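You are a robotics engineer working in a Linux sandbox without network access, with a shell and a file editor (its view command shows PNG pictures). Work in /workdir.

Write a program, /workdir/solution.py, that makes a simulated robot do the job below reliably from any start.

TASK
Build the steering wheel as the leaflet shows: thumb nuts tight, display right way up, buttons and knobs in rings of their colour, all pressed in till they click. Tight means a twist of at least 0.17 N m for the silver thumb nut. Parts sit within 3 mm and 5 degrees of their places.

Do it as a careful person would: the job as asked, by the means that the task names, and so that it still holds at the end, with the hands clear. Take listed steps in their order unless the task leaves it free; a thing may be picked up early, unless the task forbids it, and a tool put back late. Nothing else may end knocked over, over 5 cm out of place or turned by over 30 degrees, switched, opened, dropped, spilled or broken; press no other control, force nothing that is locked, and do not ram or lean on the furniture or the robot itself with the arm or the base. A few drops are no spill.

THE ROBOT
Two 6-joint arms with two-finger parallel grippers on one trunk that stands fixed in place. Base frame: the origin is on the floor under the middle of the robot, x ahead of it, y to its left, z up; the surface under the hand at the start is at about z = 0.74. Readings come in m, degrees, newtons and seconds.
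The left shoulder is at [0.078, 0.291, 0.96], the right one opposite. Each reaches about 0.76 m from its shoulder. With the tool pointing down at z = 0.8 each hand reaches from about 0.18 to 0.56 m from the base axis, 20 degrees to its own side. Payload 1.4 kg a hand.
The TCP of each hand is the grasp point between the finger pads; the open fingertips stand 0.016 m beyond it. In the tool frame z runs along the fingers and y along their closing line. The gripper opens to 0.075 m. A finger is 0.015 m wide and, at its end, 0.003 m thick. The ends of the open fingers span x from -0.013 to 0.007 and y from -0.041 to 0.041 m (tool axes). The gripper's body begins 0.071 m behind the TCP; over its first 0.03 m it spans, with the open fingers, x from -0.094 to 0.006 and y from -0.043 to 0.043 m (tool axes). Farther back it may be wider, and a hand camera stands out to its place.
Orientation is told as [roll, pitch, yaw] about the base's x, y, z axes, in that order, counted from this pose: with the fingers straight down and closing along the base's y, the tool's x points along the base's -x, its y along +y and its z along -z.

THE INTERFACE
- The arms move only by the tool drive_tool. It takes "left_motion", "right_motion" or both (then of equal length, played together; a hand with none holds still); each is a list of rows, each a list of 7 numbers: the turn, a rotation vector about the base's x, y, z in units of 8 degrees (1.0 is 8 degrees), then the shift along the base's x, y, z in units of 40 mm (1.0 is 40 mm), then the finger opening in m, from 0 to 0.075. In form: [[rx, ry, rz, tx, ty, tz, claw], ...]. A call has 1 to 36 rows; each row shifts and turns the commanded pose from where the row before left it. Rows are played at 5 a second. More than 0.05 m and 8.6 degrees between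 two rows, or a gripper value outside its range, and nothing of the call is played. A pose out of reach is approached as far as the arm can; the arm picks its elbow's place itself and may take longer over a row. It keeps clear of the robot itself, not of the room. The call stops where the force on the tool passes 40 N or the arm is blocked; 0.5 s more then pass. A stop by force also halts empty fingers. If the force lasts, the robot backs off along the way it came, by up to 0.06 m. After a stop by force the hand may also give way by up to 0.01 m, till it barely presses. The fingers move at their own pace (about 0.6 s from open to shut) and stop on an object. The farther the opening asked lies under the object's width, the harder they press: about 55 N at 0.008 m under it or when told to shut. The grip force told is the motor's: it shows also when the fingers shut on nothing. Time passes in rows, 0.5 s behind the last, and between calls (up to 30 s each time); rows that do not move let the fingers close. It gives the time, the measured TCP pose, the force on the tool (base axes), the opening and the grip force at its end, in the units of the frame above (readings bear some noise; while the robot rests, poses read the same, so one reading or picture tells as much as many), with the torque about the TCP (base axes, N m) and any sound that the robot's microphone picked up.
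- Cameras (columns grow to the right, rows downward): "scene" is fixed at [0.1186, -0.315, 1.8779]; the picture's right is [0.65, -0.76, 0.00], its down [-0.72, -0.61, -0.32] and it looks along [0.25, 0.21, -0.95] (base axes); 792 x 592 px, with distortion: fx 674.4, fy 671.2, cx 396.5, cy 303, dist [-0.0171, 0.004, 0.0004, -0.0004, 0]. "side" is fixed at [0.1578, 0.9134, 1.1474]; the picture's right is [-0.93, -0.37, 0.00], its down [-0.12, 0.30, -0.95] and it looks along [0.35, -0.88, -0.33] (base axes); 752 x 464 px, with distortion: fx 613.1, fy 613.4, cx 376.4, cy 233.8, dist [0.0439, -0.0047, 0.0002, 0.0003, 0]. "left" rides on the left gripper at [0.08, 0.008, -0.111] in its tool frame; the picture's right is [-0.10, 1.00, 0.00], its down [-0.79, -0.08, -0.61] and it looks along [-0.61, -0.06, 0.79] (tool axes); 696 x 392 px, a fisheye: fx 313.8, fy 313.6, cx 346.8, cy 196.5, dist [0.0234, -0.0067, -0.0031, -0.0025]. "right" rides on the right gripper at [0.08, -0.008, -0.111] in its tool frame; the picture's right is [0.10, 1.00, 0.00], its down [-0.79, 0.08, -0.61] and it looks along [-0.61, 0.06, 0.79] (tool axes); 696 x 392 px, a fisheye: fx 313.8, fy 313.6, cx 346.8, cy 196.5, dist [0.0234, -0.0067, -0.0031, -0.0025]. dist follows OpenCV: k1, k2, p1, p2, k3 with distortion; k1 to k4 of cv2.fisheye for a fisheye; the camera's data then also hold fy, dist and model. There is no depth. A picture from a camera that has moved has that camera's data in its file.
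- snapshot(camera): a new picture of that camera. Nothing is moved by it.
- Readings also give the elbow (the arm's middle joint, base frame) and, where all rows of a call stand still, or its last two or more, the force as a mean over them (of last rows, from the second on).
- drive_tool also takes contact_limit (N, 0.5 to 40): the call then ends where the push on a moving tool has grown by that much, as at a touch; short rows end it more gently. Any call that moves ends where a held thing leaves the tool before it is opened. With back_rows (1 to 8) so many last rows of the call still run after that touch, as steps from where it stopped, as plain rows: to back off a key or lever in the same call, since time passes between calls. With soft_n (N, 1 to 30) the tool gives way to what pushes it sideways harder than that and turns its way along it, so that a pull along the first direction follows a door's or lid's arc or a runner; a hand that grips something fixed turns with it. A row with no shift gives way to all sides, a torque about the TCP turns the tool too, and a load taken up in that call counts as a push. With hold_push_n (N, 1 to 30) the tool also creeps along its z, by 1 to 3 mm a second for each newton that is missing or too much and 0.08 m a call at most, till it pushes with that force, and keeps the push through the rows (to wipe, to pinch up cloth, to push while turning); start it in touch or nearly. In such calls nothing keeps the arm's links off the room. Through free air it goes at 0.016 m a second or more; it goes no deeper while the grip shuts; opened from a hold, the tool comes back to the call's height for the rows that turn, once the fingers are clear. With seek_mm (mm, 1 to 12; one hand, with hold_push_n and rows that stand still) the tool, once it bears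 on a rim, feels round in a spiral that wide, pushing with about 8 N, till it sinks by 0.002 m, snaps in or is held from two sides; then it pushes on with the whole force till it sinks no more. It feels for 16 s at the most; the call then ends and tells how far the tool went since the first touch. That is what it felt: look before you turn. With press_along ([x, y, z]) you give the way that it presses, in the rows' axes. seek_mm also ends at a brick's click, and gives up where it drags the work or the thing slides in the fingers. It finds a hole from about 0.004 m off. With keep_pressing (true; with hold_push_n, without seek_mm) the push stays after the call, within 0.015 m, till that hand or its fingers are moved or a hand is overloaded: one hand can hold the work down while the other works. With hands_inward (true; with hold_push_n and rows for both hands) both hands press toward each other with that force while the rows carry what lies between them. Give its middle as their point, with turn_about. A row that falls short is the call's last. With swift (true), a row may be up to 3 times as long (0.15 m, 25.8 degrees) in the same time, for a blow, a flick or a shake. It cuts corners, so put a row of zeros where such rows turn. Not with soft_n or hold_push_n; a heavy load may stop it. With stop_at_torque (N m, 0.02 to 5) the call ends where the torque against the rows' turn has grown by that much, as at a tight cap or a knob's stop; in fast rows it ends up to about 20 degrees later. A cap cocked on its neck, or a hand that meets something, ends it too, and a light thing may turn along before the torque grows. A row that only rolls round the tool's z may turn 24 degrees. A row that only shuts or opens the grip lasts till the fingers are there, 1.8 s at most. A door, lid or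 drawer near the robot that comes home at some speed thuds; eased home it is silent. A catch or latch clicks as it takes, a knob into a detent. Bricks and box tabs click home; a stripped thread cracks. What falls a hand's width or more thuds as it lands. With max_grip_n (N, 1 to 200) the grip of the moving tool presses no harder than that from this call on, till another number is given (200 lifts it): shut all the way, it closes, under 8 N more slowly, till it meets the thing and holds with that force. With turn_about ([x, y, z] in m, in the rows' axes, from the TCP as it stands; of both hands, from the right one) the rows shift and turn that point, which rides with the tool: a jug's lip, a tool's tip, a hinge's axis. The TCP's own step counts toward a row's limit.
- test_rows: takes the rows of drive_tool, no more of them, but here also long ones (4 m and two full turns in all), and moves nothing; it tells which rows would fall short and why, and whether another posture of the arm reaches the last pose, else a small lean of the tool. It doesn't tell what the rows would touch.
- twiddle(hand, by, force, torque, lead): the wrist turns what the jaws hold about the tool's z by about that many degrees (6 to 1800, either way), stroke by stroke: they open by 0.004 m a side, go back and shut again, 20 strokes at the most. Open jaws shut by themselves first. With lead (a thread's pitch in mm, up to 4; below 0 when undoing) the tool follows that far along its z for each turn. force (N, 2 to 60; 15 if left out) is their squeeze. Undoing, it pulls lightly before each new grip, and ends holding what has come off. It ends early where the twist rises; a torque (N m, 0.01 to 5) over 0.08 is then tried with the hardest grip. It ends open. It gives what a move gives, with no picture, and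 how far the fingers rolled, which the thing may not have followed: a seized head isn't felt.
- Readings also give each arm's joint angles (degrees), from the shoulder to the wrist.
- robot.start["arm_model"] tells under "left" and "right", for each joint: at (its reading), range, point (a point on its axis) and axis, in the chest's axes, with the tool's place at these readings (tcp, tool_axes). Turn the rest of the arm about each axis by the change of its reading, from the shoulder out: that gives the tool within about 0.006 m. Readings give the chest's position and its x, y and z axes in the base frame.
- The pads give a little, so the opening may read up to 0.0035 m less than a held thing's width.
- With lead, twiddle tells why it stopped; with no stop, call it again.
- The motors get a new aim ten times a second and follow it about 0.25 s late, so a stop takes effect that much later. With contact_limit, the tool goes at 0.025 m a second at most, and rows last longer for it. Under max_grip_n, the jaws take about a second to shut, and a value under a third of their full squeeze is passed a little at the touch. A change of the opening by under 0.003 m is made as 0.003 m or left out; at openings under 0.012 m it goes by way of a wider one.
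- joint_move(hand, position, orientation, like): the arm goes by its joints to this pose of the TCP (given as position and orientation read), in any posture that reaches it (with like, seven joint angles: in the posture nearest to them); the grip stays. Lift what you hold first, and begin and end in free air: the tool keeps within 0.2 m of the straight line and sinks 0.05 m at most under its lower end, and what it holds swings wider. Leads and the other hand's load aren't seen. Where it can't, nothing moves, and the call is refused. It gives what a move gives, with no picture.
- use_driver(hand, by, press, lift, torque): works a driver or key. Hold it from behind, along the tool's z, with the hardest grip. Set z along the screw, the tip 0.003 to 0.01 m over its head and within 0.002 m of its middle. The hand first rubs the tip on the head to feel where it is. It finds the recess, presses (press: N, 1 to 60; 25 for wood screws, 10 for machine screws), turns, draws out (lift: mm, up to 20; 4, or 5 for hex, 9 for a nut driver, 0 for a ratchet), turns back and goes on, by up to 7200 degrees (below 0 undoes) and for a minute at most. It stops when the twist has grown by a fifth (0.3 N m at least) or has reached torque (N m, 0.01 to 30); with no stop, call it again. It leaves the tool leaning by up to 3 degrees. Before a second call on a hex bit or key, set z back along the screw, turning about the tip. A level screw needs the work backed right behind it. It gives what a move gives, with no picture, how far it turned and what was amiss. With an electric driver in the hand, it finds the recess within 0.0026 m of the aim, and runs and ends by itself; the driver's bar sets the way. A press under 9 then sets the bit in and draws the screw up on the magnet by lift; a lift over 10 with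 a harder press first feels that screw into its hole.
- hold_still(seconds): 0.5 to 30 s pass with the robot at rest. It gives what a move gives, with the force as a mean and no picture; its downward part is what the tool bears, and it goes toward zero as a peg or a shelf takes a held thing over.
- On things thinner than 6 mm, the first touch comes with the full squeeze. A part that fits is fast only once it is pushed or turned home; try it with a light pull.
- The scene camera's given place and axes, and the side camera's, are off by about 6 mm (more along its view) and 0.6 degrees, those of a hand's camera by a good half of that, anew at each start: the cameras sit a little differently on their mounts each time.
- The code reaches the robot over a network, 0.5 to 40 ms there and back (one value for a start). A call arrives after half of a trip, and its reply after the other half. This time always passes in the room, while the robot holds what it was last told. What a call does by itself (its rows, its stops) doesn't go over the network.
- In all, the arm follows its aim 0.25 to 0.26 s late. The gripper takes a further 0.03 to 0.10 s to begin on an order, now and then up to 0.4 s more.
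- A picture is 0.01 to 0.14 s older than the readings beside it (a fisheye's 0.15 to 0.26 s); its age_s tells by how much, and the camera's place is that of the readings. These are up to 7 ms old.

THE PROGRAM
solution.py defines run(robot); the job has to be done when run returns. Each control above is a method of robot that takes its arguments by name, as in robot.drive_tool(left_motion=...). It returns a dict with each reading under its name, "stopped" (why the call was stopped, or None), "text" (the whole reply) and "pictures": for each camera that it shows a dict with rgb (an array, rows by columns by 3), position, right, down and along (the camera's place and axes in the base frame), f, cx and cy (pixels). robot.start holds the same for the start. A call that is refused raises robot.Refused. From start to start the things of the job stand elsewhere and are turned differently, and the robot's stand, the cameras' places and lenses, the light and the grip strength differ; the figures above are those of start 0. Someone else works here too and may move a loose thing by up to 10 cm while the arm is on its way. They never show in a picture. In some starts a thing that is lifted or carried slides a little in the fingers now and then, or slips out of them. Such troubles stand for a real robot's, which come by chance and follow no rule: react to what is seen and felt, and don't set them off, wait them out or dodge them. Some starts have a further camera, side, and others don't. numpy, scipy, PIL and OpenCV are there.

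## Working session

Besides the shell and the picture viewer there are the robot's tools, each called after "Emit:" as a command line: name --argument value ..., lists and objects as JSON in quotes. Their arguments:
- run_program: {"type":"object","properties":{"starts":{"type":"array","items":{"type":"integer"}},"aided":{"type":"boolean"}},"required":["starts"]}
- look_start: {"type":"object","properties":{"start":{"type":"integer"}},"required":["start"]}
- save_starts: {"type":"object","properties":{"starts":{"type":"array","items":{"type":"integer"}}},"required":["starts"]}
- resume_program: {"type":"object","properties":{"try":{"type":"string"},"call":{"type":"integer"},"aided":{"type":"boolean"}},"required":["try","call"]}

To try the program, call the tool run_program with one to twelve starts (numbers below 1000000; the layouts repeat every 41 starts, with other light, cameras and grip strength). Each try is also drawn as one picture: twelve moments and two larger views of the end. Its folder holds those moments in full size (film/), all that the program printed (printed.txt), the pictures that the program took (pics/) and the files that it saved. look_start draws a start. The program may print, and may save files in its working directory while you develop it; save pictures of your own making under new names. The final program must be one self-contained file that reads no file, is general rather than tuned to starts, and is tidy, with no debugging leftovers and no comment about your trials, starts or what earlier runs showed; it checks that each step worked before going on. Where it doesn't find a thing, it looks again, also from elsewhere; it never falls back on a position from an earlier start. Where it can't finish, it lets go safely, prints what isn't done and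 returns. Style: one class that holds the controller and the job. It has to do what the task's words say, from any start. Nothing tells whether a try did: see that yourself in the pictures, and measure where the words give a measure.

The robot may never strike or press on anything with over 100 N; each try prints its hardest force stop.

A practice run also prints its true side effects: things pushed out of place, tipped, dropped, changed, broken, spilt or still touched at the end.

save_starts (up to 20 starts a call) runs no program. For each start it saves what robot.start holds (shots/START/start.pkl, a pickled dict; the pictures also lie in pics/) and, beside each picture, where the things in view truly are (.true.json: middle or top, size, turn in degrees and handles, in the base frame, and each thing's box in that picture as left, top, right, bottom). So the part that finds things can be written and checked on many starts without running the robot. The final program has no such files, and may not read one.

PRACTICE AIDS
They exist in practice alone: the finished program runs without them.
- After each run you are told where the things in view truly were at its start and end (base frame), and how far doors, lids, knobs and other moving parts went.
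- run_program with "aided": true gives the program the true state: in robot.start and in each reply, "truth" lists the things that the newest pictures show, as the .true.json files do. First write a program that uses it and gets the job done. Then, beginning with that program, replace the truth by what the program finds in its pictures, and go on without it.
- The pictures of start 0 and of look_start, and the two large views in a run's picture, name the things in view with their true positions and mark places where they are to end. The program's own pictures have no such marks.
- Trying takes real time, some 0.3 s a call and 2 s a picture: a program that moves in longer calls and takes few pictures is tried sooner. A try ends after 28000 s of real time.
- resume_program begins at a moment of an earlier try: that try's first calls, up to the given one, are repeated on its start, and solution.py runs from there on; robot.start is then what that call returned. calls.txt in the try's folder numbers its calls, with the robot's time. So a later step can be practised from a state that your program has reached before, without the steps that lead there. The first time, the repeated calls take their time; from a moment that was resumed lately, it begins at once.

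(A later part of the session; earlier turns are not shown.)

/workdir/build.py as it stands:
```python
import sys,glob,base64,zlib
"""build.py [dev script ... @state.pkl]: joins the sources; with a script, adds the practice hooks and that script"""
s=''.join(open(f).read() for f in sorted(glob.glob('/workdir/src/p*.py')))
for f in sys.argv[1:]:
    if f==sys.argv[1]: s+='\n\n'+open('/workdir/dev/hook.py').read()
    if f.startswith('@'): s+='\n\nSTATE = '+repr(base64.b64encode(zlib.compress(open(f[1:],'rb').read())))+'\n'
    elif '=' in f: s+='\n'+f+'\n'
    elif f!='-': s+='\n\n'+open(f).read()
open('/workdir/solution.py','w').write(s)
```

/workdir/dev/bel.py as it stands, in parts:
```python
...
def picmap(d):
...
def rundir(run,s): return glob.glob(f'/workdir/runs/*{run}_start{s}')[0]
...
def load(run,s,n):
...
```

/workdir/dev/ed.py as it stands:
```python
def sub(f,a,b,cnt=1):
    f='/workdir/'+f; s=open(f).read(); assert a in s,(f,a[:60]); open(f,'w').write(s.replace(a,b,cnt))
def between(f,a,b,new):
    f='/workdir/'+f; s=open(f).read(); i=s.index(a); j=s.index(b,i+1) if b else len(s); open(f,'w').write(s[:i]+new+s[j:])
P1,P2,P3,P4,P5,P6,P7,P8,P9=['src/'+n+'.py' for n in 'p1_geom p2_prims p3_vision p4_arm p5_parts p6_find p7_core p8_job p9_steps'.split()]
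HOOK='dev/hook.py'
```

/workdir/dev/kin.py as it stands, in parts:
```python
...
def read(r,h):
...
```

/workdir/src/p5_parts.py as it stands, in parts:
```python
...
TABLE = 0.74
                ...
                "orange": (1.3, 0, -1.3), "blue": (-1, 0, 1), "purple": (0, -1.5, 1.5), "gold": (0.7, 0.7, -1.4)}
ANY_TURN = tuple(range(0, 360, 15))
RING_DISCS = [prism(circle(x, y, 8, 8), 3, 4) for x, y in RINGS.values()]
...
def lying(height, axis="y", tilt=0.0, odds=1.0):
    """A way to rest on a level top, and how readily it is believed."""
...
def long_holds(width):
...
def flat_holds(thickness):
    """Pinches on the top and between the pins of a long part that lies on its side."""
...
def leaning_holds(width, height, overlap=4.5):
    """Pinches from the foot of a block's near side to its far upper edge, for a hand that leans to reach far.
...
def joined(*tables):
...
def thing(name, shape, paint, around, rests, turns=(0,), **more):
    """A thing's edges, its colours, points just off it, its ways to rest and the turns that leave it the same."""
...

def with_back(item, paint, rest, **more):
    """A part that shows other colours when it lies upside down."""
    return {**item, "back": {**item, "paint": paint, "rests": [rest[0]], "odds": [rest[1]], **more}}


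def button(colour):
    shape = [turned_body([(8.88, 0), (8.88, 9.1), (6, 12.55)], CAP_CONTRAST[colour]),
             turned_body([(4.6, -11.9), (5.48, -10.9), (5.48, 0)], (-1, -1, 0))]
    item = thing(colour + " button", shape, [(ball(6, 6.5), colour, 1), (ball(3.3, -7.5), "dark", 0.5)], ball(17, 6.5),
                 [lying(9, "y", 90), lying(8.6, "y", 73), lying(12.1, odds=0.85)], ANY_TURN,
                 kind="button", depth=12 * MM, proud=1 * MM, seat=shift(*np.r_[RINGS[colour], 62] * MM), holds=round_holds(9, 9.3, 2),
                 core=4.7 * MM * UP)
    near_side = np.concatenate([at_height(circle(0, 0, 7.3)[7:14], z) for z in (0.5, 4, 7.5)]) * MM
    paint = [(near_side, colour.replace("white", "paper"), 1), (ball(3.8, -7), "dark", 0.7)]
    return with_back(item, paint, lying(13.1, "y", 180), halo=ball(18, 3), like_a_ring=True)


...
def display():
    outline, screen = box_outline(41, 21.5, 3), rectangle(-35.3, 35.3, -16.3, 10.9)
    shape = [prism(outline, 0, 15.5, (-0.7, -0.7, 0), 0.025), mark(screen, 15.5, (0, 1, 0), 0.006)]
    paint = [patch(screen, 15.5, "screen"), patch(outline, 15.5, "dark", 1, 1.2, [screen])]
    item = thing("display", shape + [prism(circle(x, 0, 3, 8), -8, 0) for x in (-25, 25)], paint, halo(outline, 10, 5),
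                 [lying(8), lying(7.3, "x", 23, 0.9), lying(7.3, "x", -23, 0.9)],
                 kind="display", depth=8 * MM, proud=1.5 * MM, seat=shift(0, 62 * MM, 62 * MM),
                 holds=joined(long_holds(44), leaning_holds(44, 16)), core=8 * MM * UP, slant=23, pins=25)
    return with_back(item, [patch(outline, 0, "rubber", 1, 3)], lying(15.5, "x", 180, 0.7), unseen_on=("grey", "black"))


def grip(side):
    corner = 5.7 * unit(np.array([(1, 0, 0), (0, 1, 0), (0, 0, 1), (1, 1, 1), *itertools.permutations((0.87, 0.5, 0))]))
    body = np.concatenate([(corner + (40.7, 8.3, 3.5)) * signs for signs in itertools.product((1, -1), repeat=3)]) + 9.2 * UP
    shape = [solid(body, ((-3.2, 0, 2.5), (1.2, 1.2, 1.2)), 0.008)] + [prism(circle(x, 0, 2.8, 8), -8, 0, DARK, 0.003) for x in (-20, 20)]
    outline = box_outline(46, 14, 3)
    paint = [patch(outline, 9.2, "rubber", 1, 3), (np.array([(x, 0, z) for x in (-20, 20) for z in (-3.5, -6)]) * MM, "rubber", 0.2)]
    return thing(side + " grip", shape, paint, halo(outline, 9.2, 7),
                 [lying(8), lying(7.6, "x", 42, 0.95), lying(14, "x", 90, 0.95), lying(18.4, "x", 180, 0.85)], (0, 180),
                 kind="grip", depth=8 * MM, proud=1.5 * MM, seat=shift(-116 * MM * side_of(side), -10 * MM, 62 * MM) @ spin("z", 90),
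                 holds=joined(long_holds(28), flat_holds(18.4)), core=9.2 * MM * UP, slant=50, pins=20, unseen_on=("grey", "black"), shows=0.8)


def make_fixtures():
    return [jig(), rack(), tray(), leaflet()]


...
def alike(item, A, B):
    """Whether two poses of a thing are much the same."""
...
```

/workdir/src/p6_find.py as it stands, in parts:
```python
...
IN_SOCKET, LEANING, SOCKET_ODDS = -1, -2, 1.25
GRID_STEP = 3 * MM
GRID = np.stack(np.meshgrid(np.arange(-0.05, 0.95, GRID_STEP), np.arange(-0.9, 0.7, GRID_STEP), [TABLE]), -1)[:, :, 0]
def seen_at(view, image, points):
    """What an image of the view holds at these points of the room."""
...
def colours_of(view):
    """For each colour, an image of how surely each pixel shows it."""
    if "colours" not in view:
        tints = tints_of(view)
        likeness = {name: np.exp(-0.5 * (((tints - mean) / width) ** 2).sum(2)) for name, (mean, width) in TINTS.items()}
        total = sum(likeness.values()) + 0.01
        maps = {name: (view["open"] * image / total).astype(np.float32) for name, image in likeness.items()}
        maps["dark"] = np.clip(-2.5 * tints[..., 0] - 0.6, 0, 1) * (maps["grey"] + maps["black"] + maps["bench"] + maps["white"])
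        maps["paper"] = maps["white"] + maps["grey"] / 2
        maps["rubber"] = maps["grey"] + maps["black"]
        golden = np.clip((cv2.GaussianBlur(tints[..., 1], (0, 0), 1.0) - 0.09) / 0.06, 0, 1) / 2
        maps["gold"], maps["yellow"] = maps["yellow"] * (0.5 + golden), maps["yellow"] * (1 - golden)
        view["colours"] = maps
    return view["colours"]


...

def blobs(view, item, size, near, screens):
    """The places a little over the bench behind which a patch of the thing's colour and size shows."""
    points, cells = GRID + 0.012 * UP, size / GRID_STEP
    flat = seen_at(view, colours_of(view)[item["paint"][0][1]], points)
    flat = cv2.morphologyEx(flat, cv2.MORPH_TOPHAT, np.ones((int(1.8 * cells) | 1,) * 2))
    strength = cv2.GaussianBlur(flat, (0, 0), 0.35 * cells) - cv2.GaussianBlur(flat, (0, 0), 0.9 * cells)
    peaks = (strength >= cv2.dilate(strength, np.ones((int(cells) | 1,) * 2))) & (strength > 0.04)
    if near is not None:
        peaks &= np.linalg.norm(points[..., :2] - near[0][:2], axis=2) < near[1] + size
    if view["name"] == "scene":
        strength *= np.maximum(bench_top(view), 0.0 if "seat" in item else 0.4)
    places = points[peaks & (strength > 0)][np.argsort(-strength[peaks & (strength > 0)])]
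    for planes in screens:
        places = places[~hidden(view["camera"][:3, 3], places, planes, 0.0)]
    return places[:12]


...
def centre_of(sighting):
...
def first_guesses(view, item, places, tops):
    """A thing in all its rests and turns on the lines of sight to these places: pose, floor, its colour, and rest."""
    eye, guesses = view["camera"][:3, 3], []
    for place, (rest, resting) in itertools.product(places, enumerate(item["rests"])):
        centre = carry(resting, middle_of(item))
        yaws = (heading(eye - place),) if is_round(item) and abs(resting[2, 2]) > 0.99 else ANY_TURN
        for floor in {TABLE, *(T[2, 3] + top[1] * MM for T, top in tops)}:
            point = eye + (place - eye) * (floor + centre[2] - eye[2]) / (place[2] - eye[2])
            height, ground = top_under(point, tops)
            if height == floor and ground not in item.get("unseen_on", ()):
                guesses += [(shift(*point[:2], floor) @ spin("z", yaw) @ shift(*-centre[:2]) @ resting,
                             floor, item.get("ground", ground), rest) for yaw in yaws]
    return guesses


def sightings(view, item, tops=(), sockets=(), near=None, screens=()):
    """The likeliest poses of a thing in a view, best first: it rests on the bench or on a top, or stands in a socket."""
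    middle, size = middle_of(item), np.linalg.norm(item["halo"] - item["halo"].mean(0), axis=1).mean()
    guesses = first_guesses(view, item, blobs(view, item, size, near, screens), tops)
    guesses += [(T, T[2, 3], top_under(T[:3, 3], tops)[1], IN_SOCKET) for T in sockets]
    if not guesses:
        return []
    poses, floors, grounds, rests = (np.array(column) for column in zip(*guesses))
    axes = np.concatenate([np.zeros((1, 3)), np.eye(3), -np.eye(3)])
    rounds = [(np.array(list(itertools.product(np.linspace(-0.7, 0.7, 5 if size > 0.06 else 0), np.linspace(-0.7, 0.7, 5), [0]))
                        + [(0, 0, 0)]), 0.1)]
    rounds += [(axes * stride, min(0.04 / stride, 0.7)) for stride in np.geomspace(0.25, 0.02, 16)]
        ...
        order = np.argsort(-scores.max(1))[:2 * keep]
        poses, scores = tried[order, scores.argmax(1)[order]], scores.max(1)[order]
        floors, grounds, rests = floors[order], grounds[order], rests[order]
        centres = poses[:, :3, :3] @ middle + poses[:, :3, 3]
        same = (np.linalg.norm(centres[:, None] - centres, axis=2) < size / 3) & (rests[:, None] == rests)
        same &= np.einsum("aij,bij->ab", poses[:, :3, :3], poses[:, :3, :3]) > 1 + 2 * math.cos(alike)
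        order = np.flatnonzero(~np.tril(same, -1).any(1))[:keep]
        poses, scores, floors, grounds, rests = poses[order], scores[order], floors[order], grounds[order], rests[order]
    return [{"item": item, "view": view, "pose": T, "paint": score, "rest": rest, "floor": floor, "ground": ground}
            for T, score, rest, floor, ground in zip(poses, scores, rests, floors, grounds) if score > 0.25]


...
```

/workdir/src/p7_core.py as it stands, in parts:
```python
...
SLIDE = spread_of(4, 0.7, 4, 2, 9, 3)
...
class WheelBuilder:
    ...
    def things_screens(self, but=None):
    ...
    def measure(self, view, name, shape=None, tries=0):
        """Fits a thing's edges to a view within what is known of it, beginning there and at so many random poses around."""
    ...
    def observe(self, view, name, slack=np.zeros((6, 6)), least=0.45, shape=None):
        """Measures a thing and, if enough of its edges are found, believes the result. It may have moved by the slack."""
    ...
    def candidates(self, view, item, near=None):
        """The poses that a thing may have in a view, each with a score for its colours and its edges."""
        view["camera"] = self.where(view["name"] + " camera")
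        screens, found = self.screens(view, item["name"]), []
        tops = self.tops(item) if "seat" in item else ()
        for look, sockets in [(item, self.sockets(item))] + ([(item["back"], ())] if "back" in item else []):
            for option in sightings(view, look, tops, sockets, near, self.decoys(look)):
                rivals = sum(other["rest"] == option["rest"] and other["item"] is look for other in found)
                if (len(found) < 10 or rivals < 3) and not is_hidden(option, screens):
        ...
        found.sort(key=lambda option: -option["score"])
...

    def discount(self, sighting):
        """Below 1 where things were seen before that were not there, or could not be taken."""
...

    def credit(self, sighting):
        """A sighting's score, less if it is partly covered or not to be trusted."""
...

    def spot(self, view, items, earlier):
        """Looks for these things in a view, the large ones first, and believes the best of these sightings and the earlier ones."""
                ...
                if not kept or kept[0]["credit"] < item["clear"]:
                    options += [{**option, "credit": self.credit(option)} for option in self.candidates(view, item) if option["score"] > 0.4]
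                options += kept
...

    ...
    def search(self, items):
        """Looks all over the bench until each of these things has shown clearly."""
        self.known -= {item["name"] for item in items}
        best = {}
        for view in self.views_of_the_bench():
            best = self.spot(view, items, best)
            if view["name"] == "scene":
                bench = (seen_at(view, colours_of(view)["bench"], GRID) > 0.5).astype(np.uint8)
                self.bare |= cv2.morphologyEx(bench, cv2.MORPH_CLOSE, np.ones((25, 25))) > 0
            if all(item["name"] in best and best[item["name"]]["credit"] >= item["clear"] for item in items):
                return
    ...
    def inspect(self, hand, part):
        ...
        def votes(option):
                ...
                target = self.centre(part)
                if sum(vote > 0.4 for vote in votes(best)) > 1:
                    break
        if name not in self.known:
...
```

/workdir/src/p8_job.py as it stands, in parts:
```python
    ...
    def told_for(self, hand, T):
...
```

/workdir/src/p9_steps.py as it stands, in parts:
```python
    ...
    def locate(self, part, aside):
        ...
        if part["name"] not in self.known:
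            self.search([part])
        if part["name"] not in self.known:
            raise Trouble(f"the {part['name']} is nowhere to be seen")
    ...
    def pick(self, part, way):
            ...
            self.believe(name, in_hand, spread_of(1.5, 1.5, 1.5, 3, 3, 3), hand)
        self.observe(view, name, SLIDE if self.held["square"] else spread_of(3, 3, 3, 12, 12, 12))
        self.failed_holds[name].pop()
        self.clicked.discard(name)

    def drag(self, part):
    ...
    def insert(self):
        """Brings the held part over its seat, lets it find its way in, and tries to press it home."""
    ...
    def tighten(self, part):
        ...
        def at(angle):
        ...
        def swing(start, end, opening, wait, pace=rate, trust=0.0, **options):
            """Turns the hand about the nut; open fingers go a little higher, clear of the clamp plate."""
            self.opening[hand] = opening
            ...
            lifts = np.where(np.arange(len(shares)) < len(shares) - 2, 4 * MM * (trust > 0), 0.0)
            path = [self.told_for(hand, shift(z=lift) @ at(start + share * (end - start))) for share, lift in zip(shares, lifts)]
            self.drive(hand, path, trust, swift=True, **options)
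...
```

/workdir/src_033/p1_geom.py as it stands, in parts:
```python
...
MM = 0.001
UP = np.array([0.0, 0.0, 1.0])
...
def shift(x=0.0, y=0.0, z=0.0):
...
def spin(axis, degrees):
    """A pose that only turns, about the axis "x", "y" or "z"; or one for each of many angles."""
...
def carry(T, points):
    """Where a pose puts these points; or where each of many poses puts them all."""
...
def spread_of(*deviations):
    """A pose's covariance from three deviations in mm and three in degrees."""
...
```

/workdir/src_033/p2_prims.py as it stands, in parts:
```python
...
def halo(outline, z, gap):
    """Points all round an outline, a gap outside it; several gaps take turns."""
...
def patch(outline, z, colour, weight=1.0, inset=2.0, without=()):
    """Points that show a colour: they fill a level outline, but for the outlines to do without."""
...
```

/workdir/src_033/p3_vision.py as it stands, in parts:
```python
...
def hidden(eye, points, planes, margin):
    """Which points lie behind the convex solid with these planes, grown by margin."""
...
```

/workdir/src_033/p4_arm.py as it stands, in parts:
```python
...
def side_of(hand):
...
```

View /workdir/v/a.png

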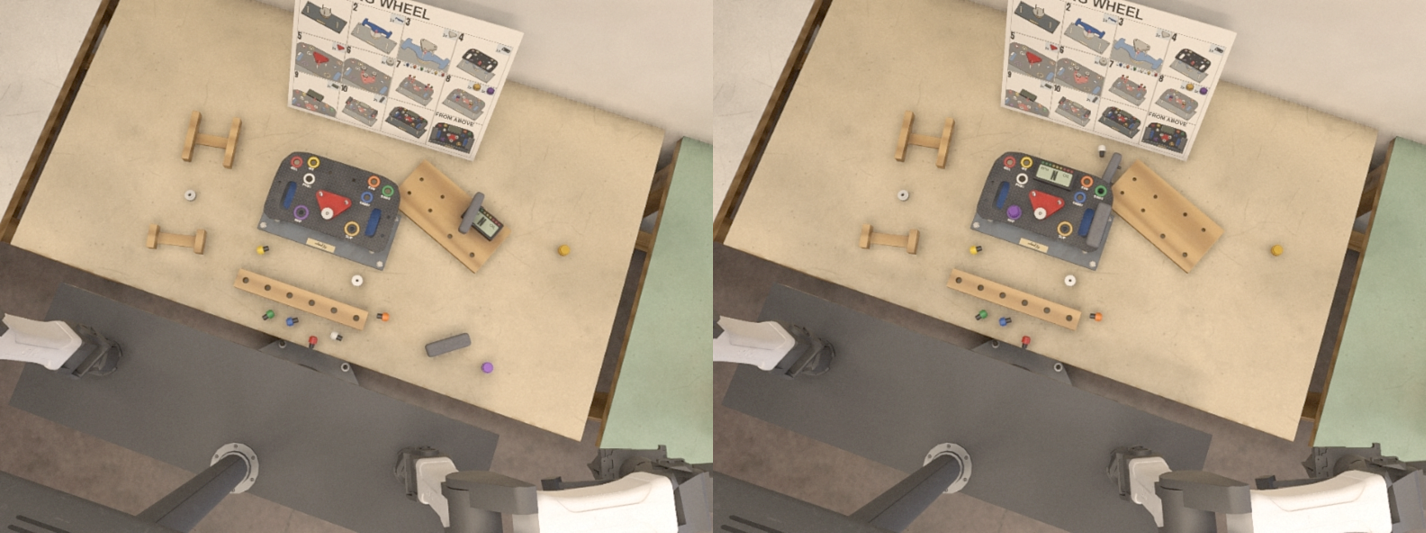

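```bash
cd /workdir; cp -r src src_034; python - <<'E'
import sys; sys.path.insert(0,'dev'); from ed import *
# 1 decoys
sub(P6,'''def blobs(view, item, size, near, screens):
    """The places a little over the bench behind which a patch of the thing's colour and size shows."""
    points, cells = GRID + 0.012 * UP, size / GRID_STEP''','''def in_line_with(view, points, decoys):
    """Whether the lines of sight through these points meet one of the decoys on their way down to the bench."""
    eye = view["camera"][:3, 3]
    ends = eye + (points - eye) * np.clip((TABLE + 0.012 - eye[2]) / (points[:, 2:] - eye[2]), 1.0, 3.0)
    return np.any([hidden(eye, ends, planes, 0.0) for planes in decoys] + [np.zeros(len(points), bool)], axis=0)


def blobs(view, item, size, near, decoys):
    """The places a little over the bench behind which a patch of the thing's colour and size shows."""
    points, cells = GRID + 0.012 * UP, size / GRID_STEP''')
sub(P6,'''    for planes in screens:
        places = places[~hidden(view["camera"][:3, 3], places, planes, 0.0)]
    return places[:12]''','''    return places[~in_line_with(view, places, decoys)][:12]''')
sub(P6,'near=None, screens=()):\n    """The likeliest','near=None, decoys=()):\n    """The likeliest')
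sub(P6,'blobs(view, item, size, near, screens), tops)','blobs(view, item, size, near, decoys), tops)')
sub(P6,'''    return [{"item": item, "view": view, "pose": T, "paint": score, "rest": rest, "floor": floor, "ground": ground}
''','''    scores *= (rests == IN_SOCKET) | ~in_line_with(view, carry(poses, [middle])[:, 0], decoys * ("seat" in item))
    return [{"item": item, "view": view, "pose": T, "paint": score, "rest": rest, "floor": floor, "ground": ground}
''')
# 2 grip on the wheel, 6 display on its edge
sub(P6,'''        golden =''','''        maps["slate"] = maps["rubber"] * np.clip((cv2.GaussianBlur(tints[..., 0], (0, 0), 1.0) + 0.88) / 0.15, 0, 1)
        golden =''')
sub(P6,'''ground not in item.get("unseen_on", ()):''','''ground in item.get("seen_on", (ground,)):''')
sub(P5,'''def with_back(item, paint, rest, **more):
    """A part that shows other colours when it lies upside down."""
    return {**item, "back": {**item, "paint": paint, "rests": [rest[0]], "odds": [rest[1]], **more}}''','''def with_second_look(item, paint, rests, **more):
    """A part that shows other colours when it lies upside down, or on another ground."""
    return {**item, "second look": {**item, "paint": paint, "rests": [T for T, _ in rests], "odds": [odds for _, odds in rests], **more}}''')
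sub(P5,'with_back(item, paint, lying(13.1, "y", 180), halo','with_second_look(item, paint, [lying(13.1, "y", 180)], halo')
sub(P5,'''[lying(8), lying(7.3, "x", 23, 0.9), lying(7.3, "x", -23, 0.9)],''','''[lying(8), lying(7.3, "x", 23, 0.9), lying(7.3, "x", -23, 0.9), *on_edge],''')
sub(P5,'''    item = thing("display", shape''','''    on_edge = [lying(21.5, "x", tilt, 0.7) for tilt in (90, -90)]
    item = thing("display", shape''')
sub(P5,'joined(long_holds(44), leaning_holds(44, 16)),','joined(long_holds(44), leaning_holds(44, 16), flat_holds(15.5)),')
sub(P5,'''with_back(item, [patch(outline, 0, "rubber", 1, 3)], lying(15.5, "x", 180, 0.7), unseen_on=("grey", "black"))''','''with_second_look(item, [patch(outline, 0, "rubber", 1, 3)], [lying(15.5, "x", 180, 0.7), *on_edge], seen_on=LIGHT_GROUNDS)''')
between(P5,'''    return thing(side + " grip", shape, paint''','''def make_fixtures''','''    rests = [lying(8), lying(7.6, "x", 42, 0.95), lying(14, "x", 90, 0.95), lying(18.4, "x", 180, 0.85)]
    item = thing(side + " grip", shape, paint, halo(outline, 9.2, 7), rests, (0, 180),
                 kind="grip", depth=8 * MM, proud=1.5 * MM, seat=shift(-116 * MM * side_of(side), -10 * MM, 62 * MM) @ spin("z", 90),
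                 holds=joined(long_holds(28), flat_holds(18.4)), core=9.2 * MM * UP, slant=50, pins=20, seen_on=LIGHT_GROUNDS, shows=0.8)
    return with_second_look(item, [patch(outline, 9.2, "slate", 1, 3)], rests, seen_on=("black",))


''')
sub(P5,'''ANY_TURN =''','''LIGHT_GROUNDS = ("bench", "wood", "white", "red")
ANY_TURN =''')
sub(P7,'''([(item["back"], ())] if "back" in item else [])''','''([(item["second look"], ())] if "second look" in item else [])''')
# 3 twins
sub(P9,'''            self.search([part])
''','''            twins = [item for item in self.parts if item["kind"] == part["kind"] in ("nut", "grip") and item["name"] not in self.seated]
            self.search(twins or [part])
''')
E
grep -n "def between" -A8 dev/ed.py; grep -n "def make_fixtures" -B12 -A2 src/p5_parts.py; grep -rn '"back"\|unseen_on' src dev/*.py | cut -c1-140
```

```text
3:def between(f,a,b,new):
4-    f='/workdir/'+f; s=open(f).read(); i=s.index(a); j=s.index(b,i+1) if b else len(s); open(f,'w').write(s[:i]+new+s[j:])
5-P1,P2,P3,P4,P5,P6,P7,P8,P9=['src/'+n+'.py' for n in 'p1_geom p2_prims p3_vision p4_arm p5_parts p6_find p7_core p8_job p9_steps'.split()]
6-HOOK='dev/hook.py'
305-    corner = 5.7 * unit(np.array([(1, 0, 0), (0, 1, 0), (0, 0, 1), (1, 1, 1), *itertools.permutations((0.87, 0.5, 0))]))
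306-    body = np.concatenate([(corner + (40.7, 8.3, 3.5)) * signs for signs in itertools.product((1, -1), repeat=3)]) + 9.2 * UP
307-    shape = [solid(body, ((-3.2, 0, 2.5), (1.2, 1.2, 1.2)), 0.008)] + [prism(circle(x, 0, 2.8, 8), -8, 0, DARK, 0.003) for x in (-20, 20)]
308-    outline = box_outline(46, 14, 3)
309-    paint = [patch(outline, 9.2, "rubber", 1, 3), (np.array([(x, 0, z) for x in (-20, 20) for z in (-3.5, -6)]) * MM, "rubber", 0.2)]
310-    rests = [lying(8), lying(7.6, "x", 42, 0.95), lying(14, "x", 90, 0.95), lying(18.4, "x", 180, 0.85)]
311-    item = thing(side + " grip", shape, paint, halo(outline, 9.2, 7), rests, (0, 180),
312-                 kind="grip", depth=8 * MM, proud=1.5 * MM, seat=shift(-116 * MM * side_of(side), -10 * MM, 62 * MM) @ spin("z", 90),
313-                 holds=joined(long_holds(28), flat_holds(18.4)), core=9.2 * MM * UP, slant=50, pins=20, seen_on=LIGHT_GROUNDS, shows=0.8)
314-    return with_second_look(item, [patch(outline, 9.2, "slate", 1, 3)], rests, seen_on=("black",))
315-
316-
317:def make_fixtures():
318-    return [jig(), rack(), tray(), leaflet()]
319-
```

```bash
cd /workdir; python - <<'E'
import sys; sys.path.insert(0,'dev'); from ed import *
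sub(P9,'''            self.search(twins or [part])
''','''            self.lost |= {item["name"] for item in twins}
            self.search(twins or [part])
''')
sub(P9,'''            """Turns the hand about the nut; open fingers go a little higher, clear of the clamp plate."""''','''            """Turns the hand about the nut. Open fingers go a little higher, clear of the clamp plate; shut ones bear down on a nut that has not caught."""''')
sub(P9,'''            path = [self.told_for(hand, shift(z=lift) @ at(''','''            lifts -= 3 * MM * np.minimum(2 * shares, 1.0) * (opening < 0.03 and turned < 200)
            path = [self.told_for(hand, shift(z=lift) @ at(''')
sub(P7,'''                if sum(vote > 0.4 for vote in votes(best)) > 1:
                    break''','''                rival = max((sum(votes(option)) for option in polls[-1] if option["rest"] != best["rest"]
                             and not alike(part, option["pose"], best["pose"])), default=0.0)
                if sum(vote > 0.4 for vote in votes(best)) > 1 and (name not in self.lost or rival < sum(votes(best)) - 0.25):
                    break''')
sub(P9,'''        self.observe(view, name, SLIDE if self.held["square"] else spread_of(3, 3, 3, 12, 12, 12))
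''','''        self.observe(view, name, SLIDE if self.held["square"] else spread_of(3, 3, 3, 12, 12, 12))
        if name in self.lost and source[2, 3] > TABLE + 0.015 and self.measure(view, name)["merit"] < 0.75:
            self.held["square"] = False
''')
E
cat > dev/inhand.py <<'E'
import glob,re,collections
R=collections.defaultdict(list)
for f in sorted(glob.glob('runs/03[4-9]_*/log.txt')):
    L=open(f).read().split('\n')
    for i,l in enumerate(L):
        if 'plan_load -> sqTrue' in l and 'seat' in l:
            m=[x for x in L[i-3:i] if ' see ' in x]
            if m:
                g=re.search(r'see . (.*?) (ok|NO)( WIDE)? ([-\d./]+)',m[-1]); R[g[1].split()[-1] if 'nut' not in g[1] else 'nut'].append(max(map(float,g[4].split('/'))))
for k,v in R.items(): print(k,len(v),sorted(v)[:12])
E
python dev/inhand.py; cd dev; python t2.py 034 69 589 620 "right grip" 467,-75,812 100;  python t2.py 034 72 501 520 "left grip" 552,145,812 100; python t2.py 034 74 718 745 "right grip" 462,-10,812 100
```

```text
bar 12 [0.62, 0.71, 0.71, 0.82, 0.82, 0.83, 0.84, 0.84, 0.85, 0.86, 0.86, 0.87]
spacer 14 [0.77, 0.79, 0.86, 0.89, 0.89, 0.95, 0.95, 0.97, 0.98, 0.99, 0.99, 0.99]
plate 24 [0.7, 0.81, 0.81, 0.81, 0.83, 0.83, 0.86, 0.87, 0.9, 0.9, 0.91, 0.91]
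nut 34 [0.68, 0.69, 0.72, 0.82, 0.82, 0.83, 0.83, 0.84, 0.84, 0.84, 0.85, 0.86]
grip 43 [0.52, 0.81, 0.82, 0.82, 0.88, 0.9, 0.9, 0.91, 0.93, 0.93, 0.94, 0.96]
display 23 [0.6, 0.69, 0.73, 0.74, 0.75, 0.77, 0.8, 0.81, 0.85, 0.86, 0.86, 0.87]
knob 22 [0.45, 0.52, 0.85, 0.86, 0.86, 0.87, 0.88, 0.88, 0.9, 0.92, 0.94, 0.94]
button 19 [0.65, 0.9, 0.9, 0.9, 0.93, 0.95, 0.95, 0.96, 0.96, 0.97, 0.98, 0.98]
589 s B3 0.78 p0.60 e0.96 TRUE t180 z821 | B3 0.78 p0.60 e0.96 TRUE t180 z821 | B0 0.69 p0.69 e0.99 TRUE t0 z810
592 l r0 0.39 p0.48 e0.78 (521, -435, 769) | r0 0.39 p0.48 e0.78 (521, -435, 769) | r2 0.36 p0.50 e0.70 (211, -24, 754)
594 l r3 0.67 p0.70 e0.96 (588, -227, 749) | r3 0.67 p0.70 e0.96 (588, -227, 749) | r2 0.37 p0.63 e0.53 (269, -170, 772)
597 r r-2 0.55 p0.71 e0.76 (291, -279, 790) | B1 0.37 p0.53 e0.44 (530, -195, 817) | B0 0.34 p0.55 e0.46 (524, -201, 820)
599 r r2 0.60 p0.73 e0.82 (396, 175, 754) | r1 0.55 p0.70 e0.77 (388, 194, 754) | r0 0.53 p0.68 e0.77 (398, 148, 757)
602 l B-2 0.53 p0.78 e0.65 (409, -28, 853) | B-2 0.52 p0.78 e0.58 (417, -29, 850) | B-2 0.46 p0.76 e0.53 (434, -48, 833)
604 l r-2 0.57 p0.76 e0.70 (197, 103, 795) | r-2 0.46 p0.71 e0.62 (193, 97, 786) | r-2 0.46 p0.71 e0.61 (193, 96, 787)
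606 l r0 0.39 p0.65 e0.54 (201, -134, 757) | r0 0.39 p0.65 e0.54 (201, -134, 757) | r-2 0.38 p0.61 e0.59 (219, -106, 779)
609 s B3 0.75 p0.58 e0.95 TRUE t180 z821 | B3 0.75 p0.58 e0.95 TRUE t180 z821 | B0 0.67 p0.67 e0.99 TRUE t0 z810
613 l r-2 0.42 p0.67 e0.57 (416, 62, 832) | B-2 0.40 p0.66 e0.56 (421, 25, 870) | B-2 0.40 p0.68 e0.54 (413, -68, 819)
618 r B3 0.89 p0.67 e0.97 TRUE t180 z821 | B3 0.89 p0.67 e0.97 TRUE t180 z821 | B0 0.73 p0.78 e0.93 (446, -82, 820)
620 r r-2 0.44 p0.70 e0.59 (192, -93, 791) | r-2 0.35 p0.71 e0.41 (193, -99, 801) | r1 0.33 p0.55 e0.54 (189, -82, 754)
501 s B0 0.64 p0.78 e0.81 (509, 147, 819) | B0 0.64 p0.78 e0.81 (509, 147, 819) | B1 0.61 p0.72 e0.84 (510, 148, 817)
504 l B0 0.55 p0.71 e0.75 (477, 136, 819) | B0 0.54 p0.71 e0.73 (477, 136, 819) | r3 0.41 p0.57 e0.66 (654, -29, 749)
506 l r-2 0.58 p0.68 e0.84 (323, -64, 791) | r-2 0.52 p0.69 e0.74 (338, -43, 802) | r-2 0.44 p0.77 e0.51 (324, -59, 785)
511 l B1 0.83 p0.88 e0.94 (505, 149, 817) | B0 0.78 p0.92 e0.84 (504, 150, 819) | B0 0.78 p0.92 e0.84 (504, 150, 819)
513 l B1 0.73 p0.90 e0.80 (504, 148, 817) | B1 0.55 p0.83 e0.63 (499, 149, 817) | B2 0.52 p0.85 e0.56 (496, 148, 816)
516 l B0 0.60 p0.82 e0.71 (508, 152, 819) | B0 0.60 p0.82 e0.71 (508, 152, 819) | B1 0.59 p0.77 e0.75 (513, 151, 817)
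518 l B0 0.60 p0.81 e0.72 (506, 153, 819) | B0 0.60 p0.81 e0.72 (506, 153, 819) | B1 0.55 p0.77 e0.69 (506, 152, 817)
718 s B0 0.61 p0.70 e0.86 TRUE t0 z811 | B0 0.61 p0.70 e0.86 TRUE t0 z811 | B1 0.55 p0.67 e0.81 TRUE t42 z810
721 l r-2 0.65 p0.78 e0.82 (397, -45, 811) | r-2 0.59 p0.65 e0.91 (291, -195, 775) | r-2 0.45 p0.78 e0.51 (409, -26, 814)
723 l B-2 0.36 p0.66 e0.48 (508, 18, 824) | B-2 0.35 p0.66 e0.45 (509, 22, 825) | B1 0.35 p0.63 e0.48 (502, 14, 817)
726 r r-2 0.54 p0.71 e0.74 (260, -237, 777) | r-2 0.53 p0.71 e0.73 (235, -227, 768) | r-2 0.47 p0.71 e0.63 (271, -241, 782)
728 r r-2 0.63 p0.70 e0.91 (409, 49, 799) | r-2 0.62 p0.69 e0.89 (409, 54, 798) | r-2 0.60 p0.69 e0.86 (406, 70, 794)
731 l B-2 0.64 p0.82 e0.77 (436, -9, 824) | B-2 0.64 p0.81 e0.78 (434, -6, 827) | B-2 0.64 p0.82 e0.76 (434, -6, 827)
733 l r-2 0.51 p0.67 e0.74 (187, 82, 791) | r-2 0.49 p0.68 e0.70 (187, 82, 817) | r-2 0.46 p0.67 e0.64 (187, 90, 796)
735 l r-2 0.47 p0.59 e0.79 (311, -65, 775) | r-2 0.37 p0.72 e0.45 (356, 45, 785) | r-2 0.35 p0.72 e0.40 (348, 53, 778)
738 s B0 0.61 p0.70 e0.87 TRUE t0 z811 | B0 0.61 p0.70 e0.87 TRUE t0 z811 | B1 0.54 p0.66 e0.82 TRUE t42 z810
742 l B-2 0.57 p0.78 e0.71 (429, 10, 834) | B-2 0.57 p0.78 e0.71 (429, 11, 834) | B-2 0.57 p0.78 e0.71 (429, 10, 834)
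```

```bash
cd /workdir; python - <<'E'
import sys; sys.path.insert(0,'dev'); from ed import *
between(P7,'''    def credit(self, sighting):''','''    def spot(self''','''    def credit(self, sighting, overview):
        """A sighting's score, less if it is partly covered or not to be trusted, or if the view from above speaks against it."""
        view, item = sighting["view"], sighting["item"]
        shown = seen_at(view, view["open"], carry(sighting["pose"], item["halo"])).mean() if "core" in item else 1.0
        credit = sighting["score"] * (0.4 + 0.6 * shown) * self.discount(sighting)
        if item["name"] in self.lost and view is not overview:
            points, colour, _ = item["paint"][0]
            points, near = carry(sighting["pose"], points), cv2.dilate(colours_of(overview)[colour], np.ones((9, 9)))
            covered = np.any([hidden(overview["camera"][:3, 3], points, planes, 2 * MM) for planes in self.things_screens()], axis=0)
            credit *= 1 - 0.6 * (seen_at(overview, overview["open"] * (1 - near), points) * ~covered).mean()
        return credit

''')
sub(P7,'def spot(self, view, items, earlier):','def spot(self, view, overview, items, earlier):')
sub(P7,'''options += [{**option, "credit": self.credit(option)} for option in self.candidates(view, item) if option["score"] > 0.4]''',
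'''options += [{**option, "credit": self.credit(option, overview)} for option in self.candidates(view, item) if option["score"] > 0.4]''')
sub(P7,'''            best = self.spot(view, items, best)
            if view["name"] == "scene":
                bench = (seen_at(view, colours_of(view)["bench"], GRID) > 0.5).astype(np.uint8)
                self.bare |= cv2.morphologyEx(bench, cv2.MORPH_CLOSE, np.ones((25, 25))) > 0
''','''            overview = view if view["name"] == "scene" else overview
            best = self.spot(view, overview, items, best)
            if view is overview:
                bench = (seen_at(view, colours_of(view)["bench"], GRID) > 0.5).astype(np.uint8)
                self.bare |= cv2.morphologyEx(bench, cv2.MORPH_CLOSE, np.ones((25, 25))) > 0
''')
sub(P7,'''        best = {}
        for view in self.views_of_the_bench''','''        best, overview = {}, None
        for view in self.views_of_the_bench''')
E
cat dev/core.py | head -20; cat > dev/t4.py <<'E'
from bel import *
import sys
# credits of all candidates over a search
run,s,a,z,name=sys.argv[1],int(sys.argv[2]),int(sys.argv[3]),int(sys.argv[4]),sys.argv[5]
for n in sorted(picmap(rundir(run,s))):
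    if not a<=n<=z: continue
    b,v,d=load(run,s,n); b.known=set(b.known)-{name}; item=b.things[name]; b.lost={name}
    if d['name']=='scene': ov=v
    c=[(b.credit(o,ov),o) for o in b.candidates(v,item) if o['score']>.4]
    if c: print(n,d['name'][0],' | '.join('%.2f %s%d %.2f e%.2f %s'%(k,'r' if o['item'] is item else 'B',o['rest'],o['score'],o['share'],tuple((centre_of(o)*1e3).round().astype(int).tolist())) for k,o in sorted(c,key=lambda o:-o[0])[:2]))
E
cd dev; python t4.py 034 74 718 745 "right grip"; python t4.py 034 78 336 355 "thumb nut 2";  python t4.py 034 63 360 364 "thumb nut 2"; python t4.py 034 66 888 925 display; python t4.py 034 69 816 868 display
```

```text
import pickle,sys
import glob
exec(compile(''.join(open(f).read() for f in sorted(glob.glob('/workdir/src/p*.py'))),'src','exec'))
from sheet import sheet,bright
DOWN=np.diag([-1.,1.,-1.])
def read(r,h): return pose(r[h+'_position'],Rotation.from_euler('xyz',r[h+'_orientation'],degrees=True).as_matrix()@DOWN)
def gripper(w,g=0.0):
    S=[]
    for s in (1,-1):
        h=w*500
        P=[(7,0,16),(-4,0,16),(7,2.5,16),(-4,2.5,16),(7,0,-62),(7,30,-62),(-75,0,-62),(-75,28,-62)]
        S.append(solid([(x,s*(y+h),z) for x,y,z in P]))
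    S.append(prism(rectangle(-94,12,-70,70),-90,-56))
    return S
def hview(l,camera=None):
    p=l['pic']; C=told_camera(p); U,_,V=np.linalg.svd(C[:3,:3]); C[:3,:3]=U@V
    if l['cam'] not in HANDS: return make_view(p,C)
    T=read(l['read'],l['cam'])
    if camera is not None: T=camera@inverse(C)@T; C=camera
    return make_view(p,C,screens_of(gripper(l['read'][l['cam']+'_grip_width']),T))
718 s 0.61 B0 0.61 e0.86 (446, -13, 820) | 0.61 B0 0.61 e0.86 (446, -13, 820)
721 l 0.41 r-2 0.65 e0.82 (397, -45, 811) | 0.33 r-2 0.45 e0.51 (409, -26, 814)
726 r 0.17 r-2 0.53 e0.73 (235, -227, 768) | 0.16 r-2 0.54 e0.74 (260, -237, 777)
728 r 0.30 r-2 0.63 e0.91 (409, 49, 799) | 0.28 r-2 0.62 e0.89 (409, 54, 798)
731 l 0.54 B-2 0.64 e0.78 (434, -6, 827) | 0.54 B-2 0.63 e0.76 (434, -7, 826)
733 l 0.35 r-2 0.51 e0.74 (187, 82, 791) | 0.33 r-2 0.49 e0.70 (187, 82, 817)
735 l 0.20 r-2 0.47 e0.79 (311, -65, 775)
737 l 0.34 B1 0.56 e0.63 (470, 13, 817) | 0.27 B-2 0.45 e0.55 (472, 35, 835)
738 s 0.61 B0 0.61 e0.87 (446, -13, 820) | 0.61 B0 0.61 e0.87 (446, -13, 820)
740 l 0.66 r0 0.67 e0.78 (318, 543, 757) | 0.66 r0 0.67 e0.78 (318, 543, 757)
742 l 0.50 B-2 0.57 e0.71 (429, 11, 834) | 0.50 B-2 0.57 e0.71 (429, 10, 834)
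744 l 0.47 r-2 0.62 e0.80 (193, 381, 842) | 0.43 r-2 0.60 e0.77 (191, 395, 826)
888 s 0.77 B1 0.77 e1.01 (599, -98, 761) | 0.77 B2 0.77 e1.01 (599, -98, 761)
897 r 0.52 B1 0.55 e1.00 (597, -98, 762) | 0.52 B2 0.55 e1.00 (597, -98, 762)
900 l 0.27 B-2 0.51 e0.90 (544, -102, 785) | 0.24 B-2 0.45 e0.79 (544, -101, 785)
909 s 0.91 B1 0.91 e1.01 (599, -98, 761) | 0.91 B2 0.91 e1.01 (599, -98, 761)
913 l 0.44 B-2 0.70 e0.82 (588, -414, 751) | 0.40 B-2 0.62 e0.71 (588, -414, 751)
917 r 0.25 B-2 0.43 e0.62 (728, -555, 779) | 0.23 B-2 0.41 e0.58 (726, -555, 779)
923 r 0.65 B1 0.66 e1.01 (595, -103, 762) | 0.65 B2 0.66 e1.01 (595, -103, 762)
816 s 0.47 B1 0.47 e0.95 (607, -508, 761) | 0.47 B2 0.47 e0.95 (607, -508, 761)
826 r 0.15 B-2 0.44 e0.48 (290, -324, 787)
831 l 0.18 B-2 0.45 e0.57 (206, 108, 784)
836 s 0.45 B-2 0.45 e0.44 (593, -510, 812) | 0.44 B-2 0.44 e0.42 (597, -512, 805)
851 r 0.40 B2 0.42 e1.01 (606, -506, 761) | 0.40 B1 0.42 e1.01 (606, -506, 761)
852 s 0.46 B2 0.46 e0.95 (607, -508, 761) | 0.46 B1 0.46 e0.95 (607, -508, 761)
861 r 0.43 B1 0.44 e0.49 (609, -522, 762) | 0.42 B2 0.43 e0.47 (609, -522, 762)
866 r 0.38 B1 0.40 e0.98 (606, -504, 762) | 0.38 B2 0.40 e0.98 (606, -504, 762)
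```

```bash
cd /workdir; python build.py; cat dev/smoke.py | head -40; (cd dev; timeout 500 python smoke.py 3 17 2>&1 | tail -12)
```

```text
"""runs the job against a perfect stand-in robot without pictures"""
import sys,os,pickle,glob,json,time
os.makedirs('/tmp/smoke',exist_ok=True); os.chdir('/tmp/smoke')
exec(compile(''.join(open(f).read() for f in sorted(glob.glob('/workdir/src/p*.py')))+'\n'+open('/workdir/dev/hook.py').read(),'src','exec'))
PICS=False
def truth(s):
    seen={}
    for f in sorted(glob.glob(f'/workdir/shots/{s}/pics/*.true.json')):
        d=json.load(open(f))
        for t in (d if isinstance(d,list) else d['things']): seen[(t['name'],tuple(t['centre']))]=t
    return list(seen.values())
class Fake:
    class Refused(Exception): pass
    def __init__(s,st): s.start=st; s.T={h:told_tool(st,h) for h in HANDS}; s.w={h:.075 for h in HANDS}; s.t=0; s.b=None; s.n=0; s.worst=9
    def drive_tool(s,**k):
        h='left' if 'left_motion' in k else 'right'; m=3 if k.get('swift') else 1; r={'stopped':None}
        assert 1<=len(k[h+'_motion'])<=36
        for row in k[h+'_motion']:
            row=np.array(row); assert np.linalg.norm(row[:3])*8<8.6*m and np.linalg.norm(row[3:6])*.04<.05*m and 0<=row[6]<=.075,row
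            s.T[h]=nudge(s.T[h],np.r_[row[3:6]*.04,np.radians(row[:3]*8)]); s.w[h]=row[6]; s.t+=.2
            if joint_room(arm_angles(h,s.T[h]))<-1: say('BEYOND',np.degrees(arm_angles(h,s.T[h])))
        s.t+=.5
        if len(k[h+'_motion'])==3 and not np.any(np.abs(k[h+'_motion'][2][:6])>1e-9) and s.b.pressing: r['heard']='snap'
        for g in HANDS:
            r[g+'_position']=s.T[g][:3,3]; r[g+'_orientation']=Rotation.from_matrix((s.T[g]@TOOL_DOWN)[:3,:3]).as_euler('xyz',degrees=True)
            r[g+'_grip_width']=(.021 if .012<s.w[g]<.02 else s.w[g]) if s.w[g]>0 else s.want; r[g+'_gripper_force']=24; r[g+'_contact_force']=[0,0,0]; r[g+'_torque']=[0,0,.5*(0<s.w[g]<.016)]
        r['time']=s.t; s.last=r; return r
    def hold_still(s,seconds): return {k:v for k,v in s.last.items() if k!='heard'}
def world(s,yaw0=180):
    st=pickle.load(open(f'/workdir/shots/{s}/start.pkl','rb')); f=Fake(st); f.want=.02; b=WheelBuilder(f); out,b.bare=pickle.load(open(f'/workdir/dev/worlds/world{s}.pkl','rb')); L=truth(s)
    if 'jig' not in out:
        J={0:(.487,-.043),8:(.44,-.11),12:(.49,-.05),20:(.44,-.14),21:(.44,-.04),24:(.44,.0),33:(.49,-.1),37:(.44,-.1),34:(.49,0)}[s]; out['jig']=shift(*J,TABLE)@spin('z',-90)
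    for n,d in (('rack',shift(0,-.198)),('tray',shift(.31,.01)),('leaflet',shift(0,.195)@b.fixtures[3]['rests'][0])): out.setdefault(n,out['jig']@d)
    for p in b.parts:
        n=p['name']
        if n not in NAMES: continue
        t=[t for t in L if t['name']==NAMES[n][0]][int(n[-1])-1 if 'nut' in n else 0]
        if t['tilt']>30: out[n]=pose(t['centre'])@spin('z',t['yaw']+yaw0)@spin('y',t['tilt'])@shift(z=-.0005)
        else: out[n]=pose(t['centre'])@spin('z',t['yaw'])@pose(-np.array(NAMES[n][1])*MM)
    b.known=set(out)
The steering wheel is built.
3 robot time 1126 calls 516 cpu 90
The steering wheel is built.
17 robot time 1219 calls 1051 cpu 70
```

```bash
cd /workdir; rm -rf runs/00* runs/01* runs/02*; python build.py - MAXFAIL=10 MAXCALLS=1700; tail -5 solution.py; du -sh runs; ls runs | wc -l
```

```text
    say('END t%.0f' % _state['time'])

MAXFAIL=10

MAXCALLS=1700
2.7G	runs
51
```

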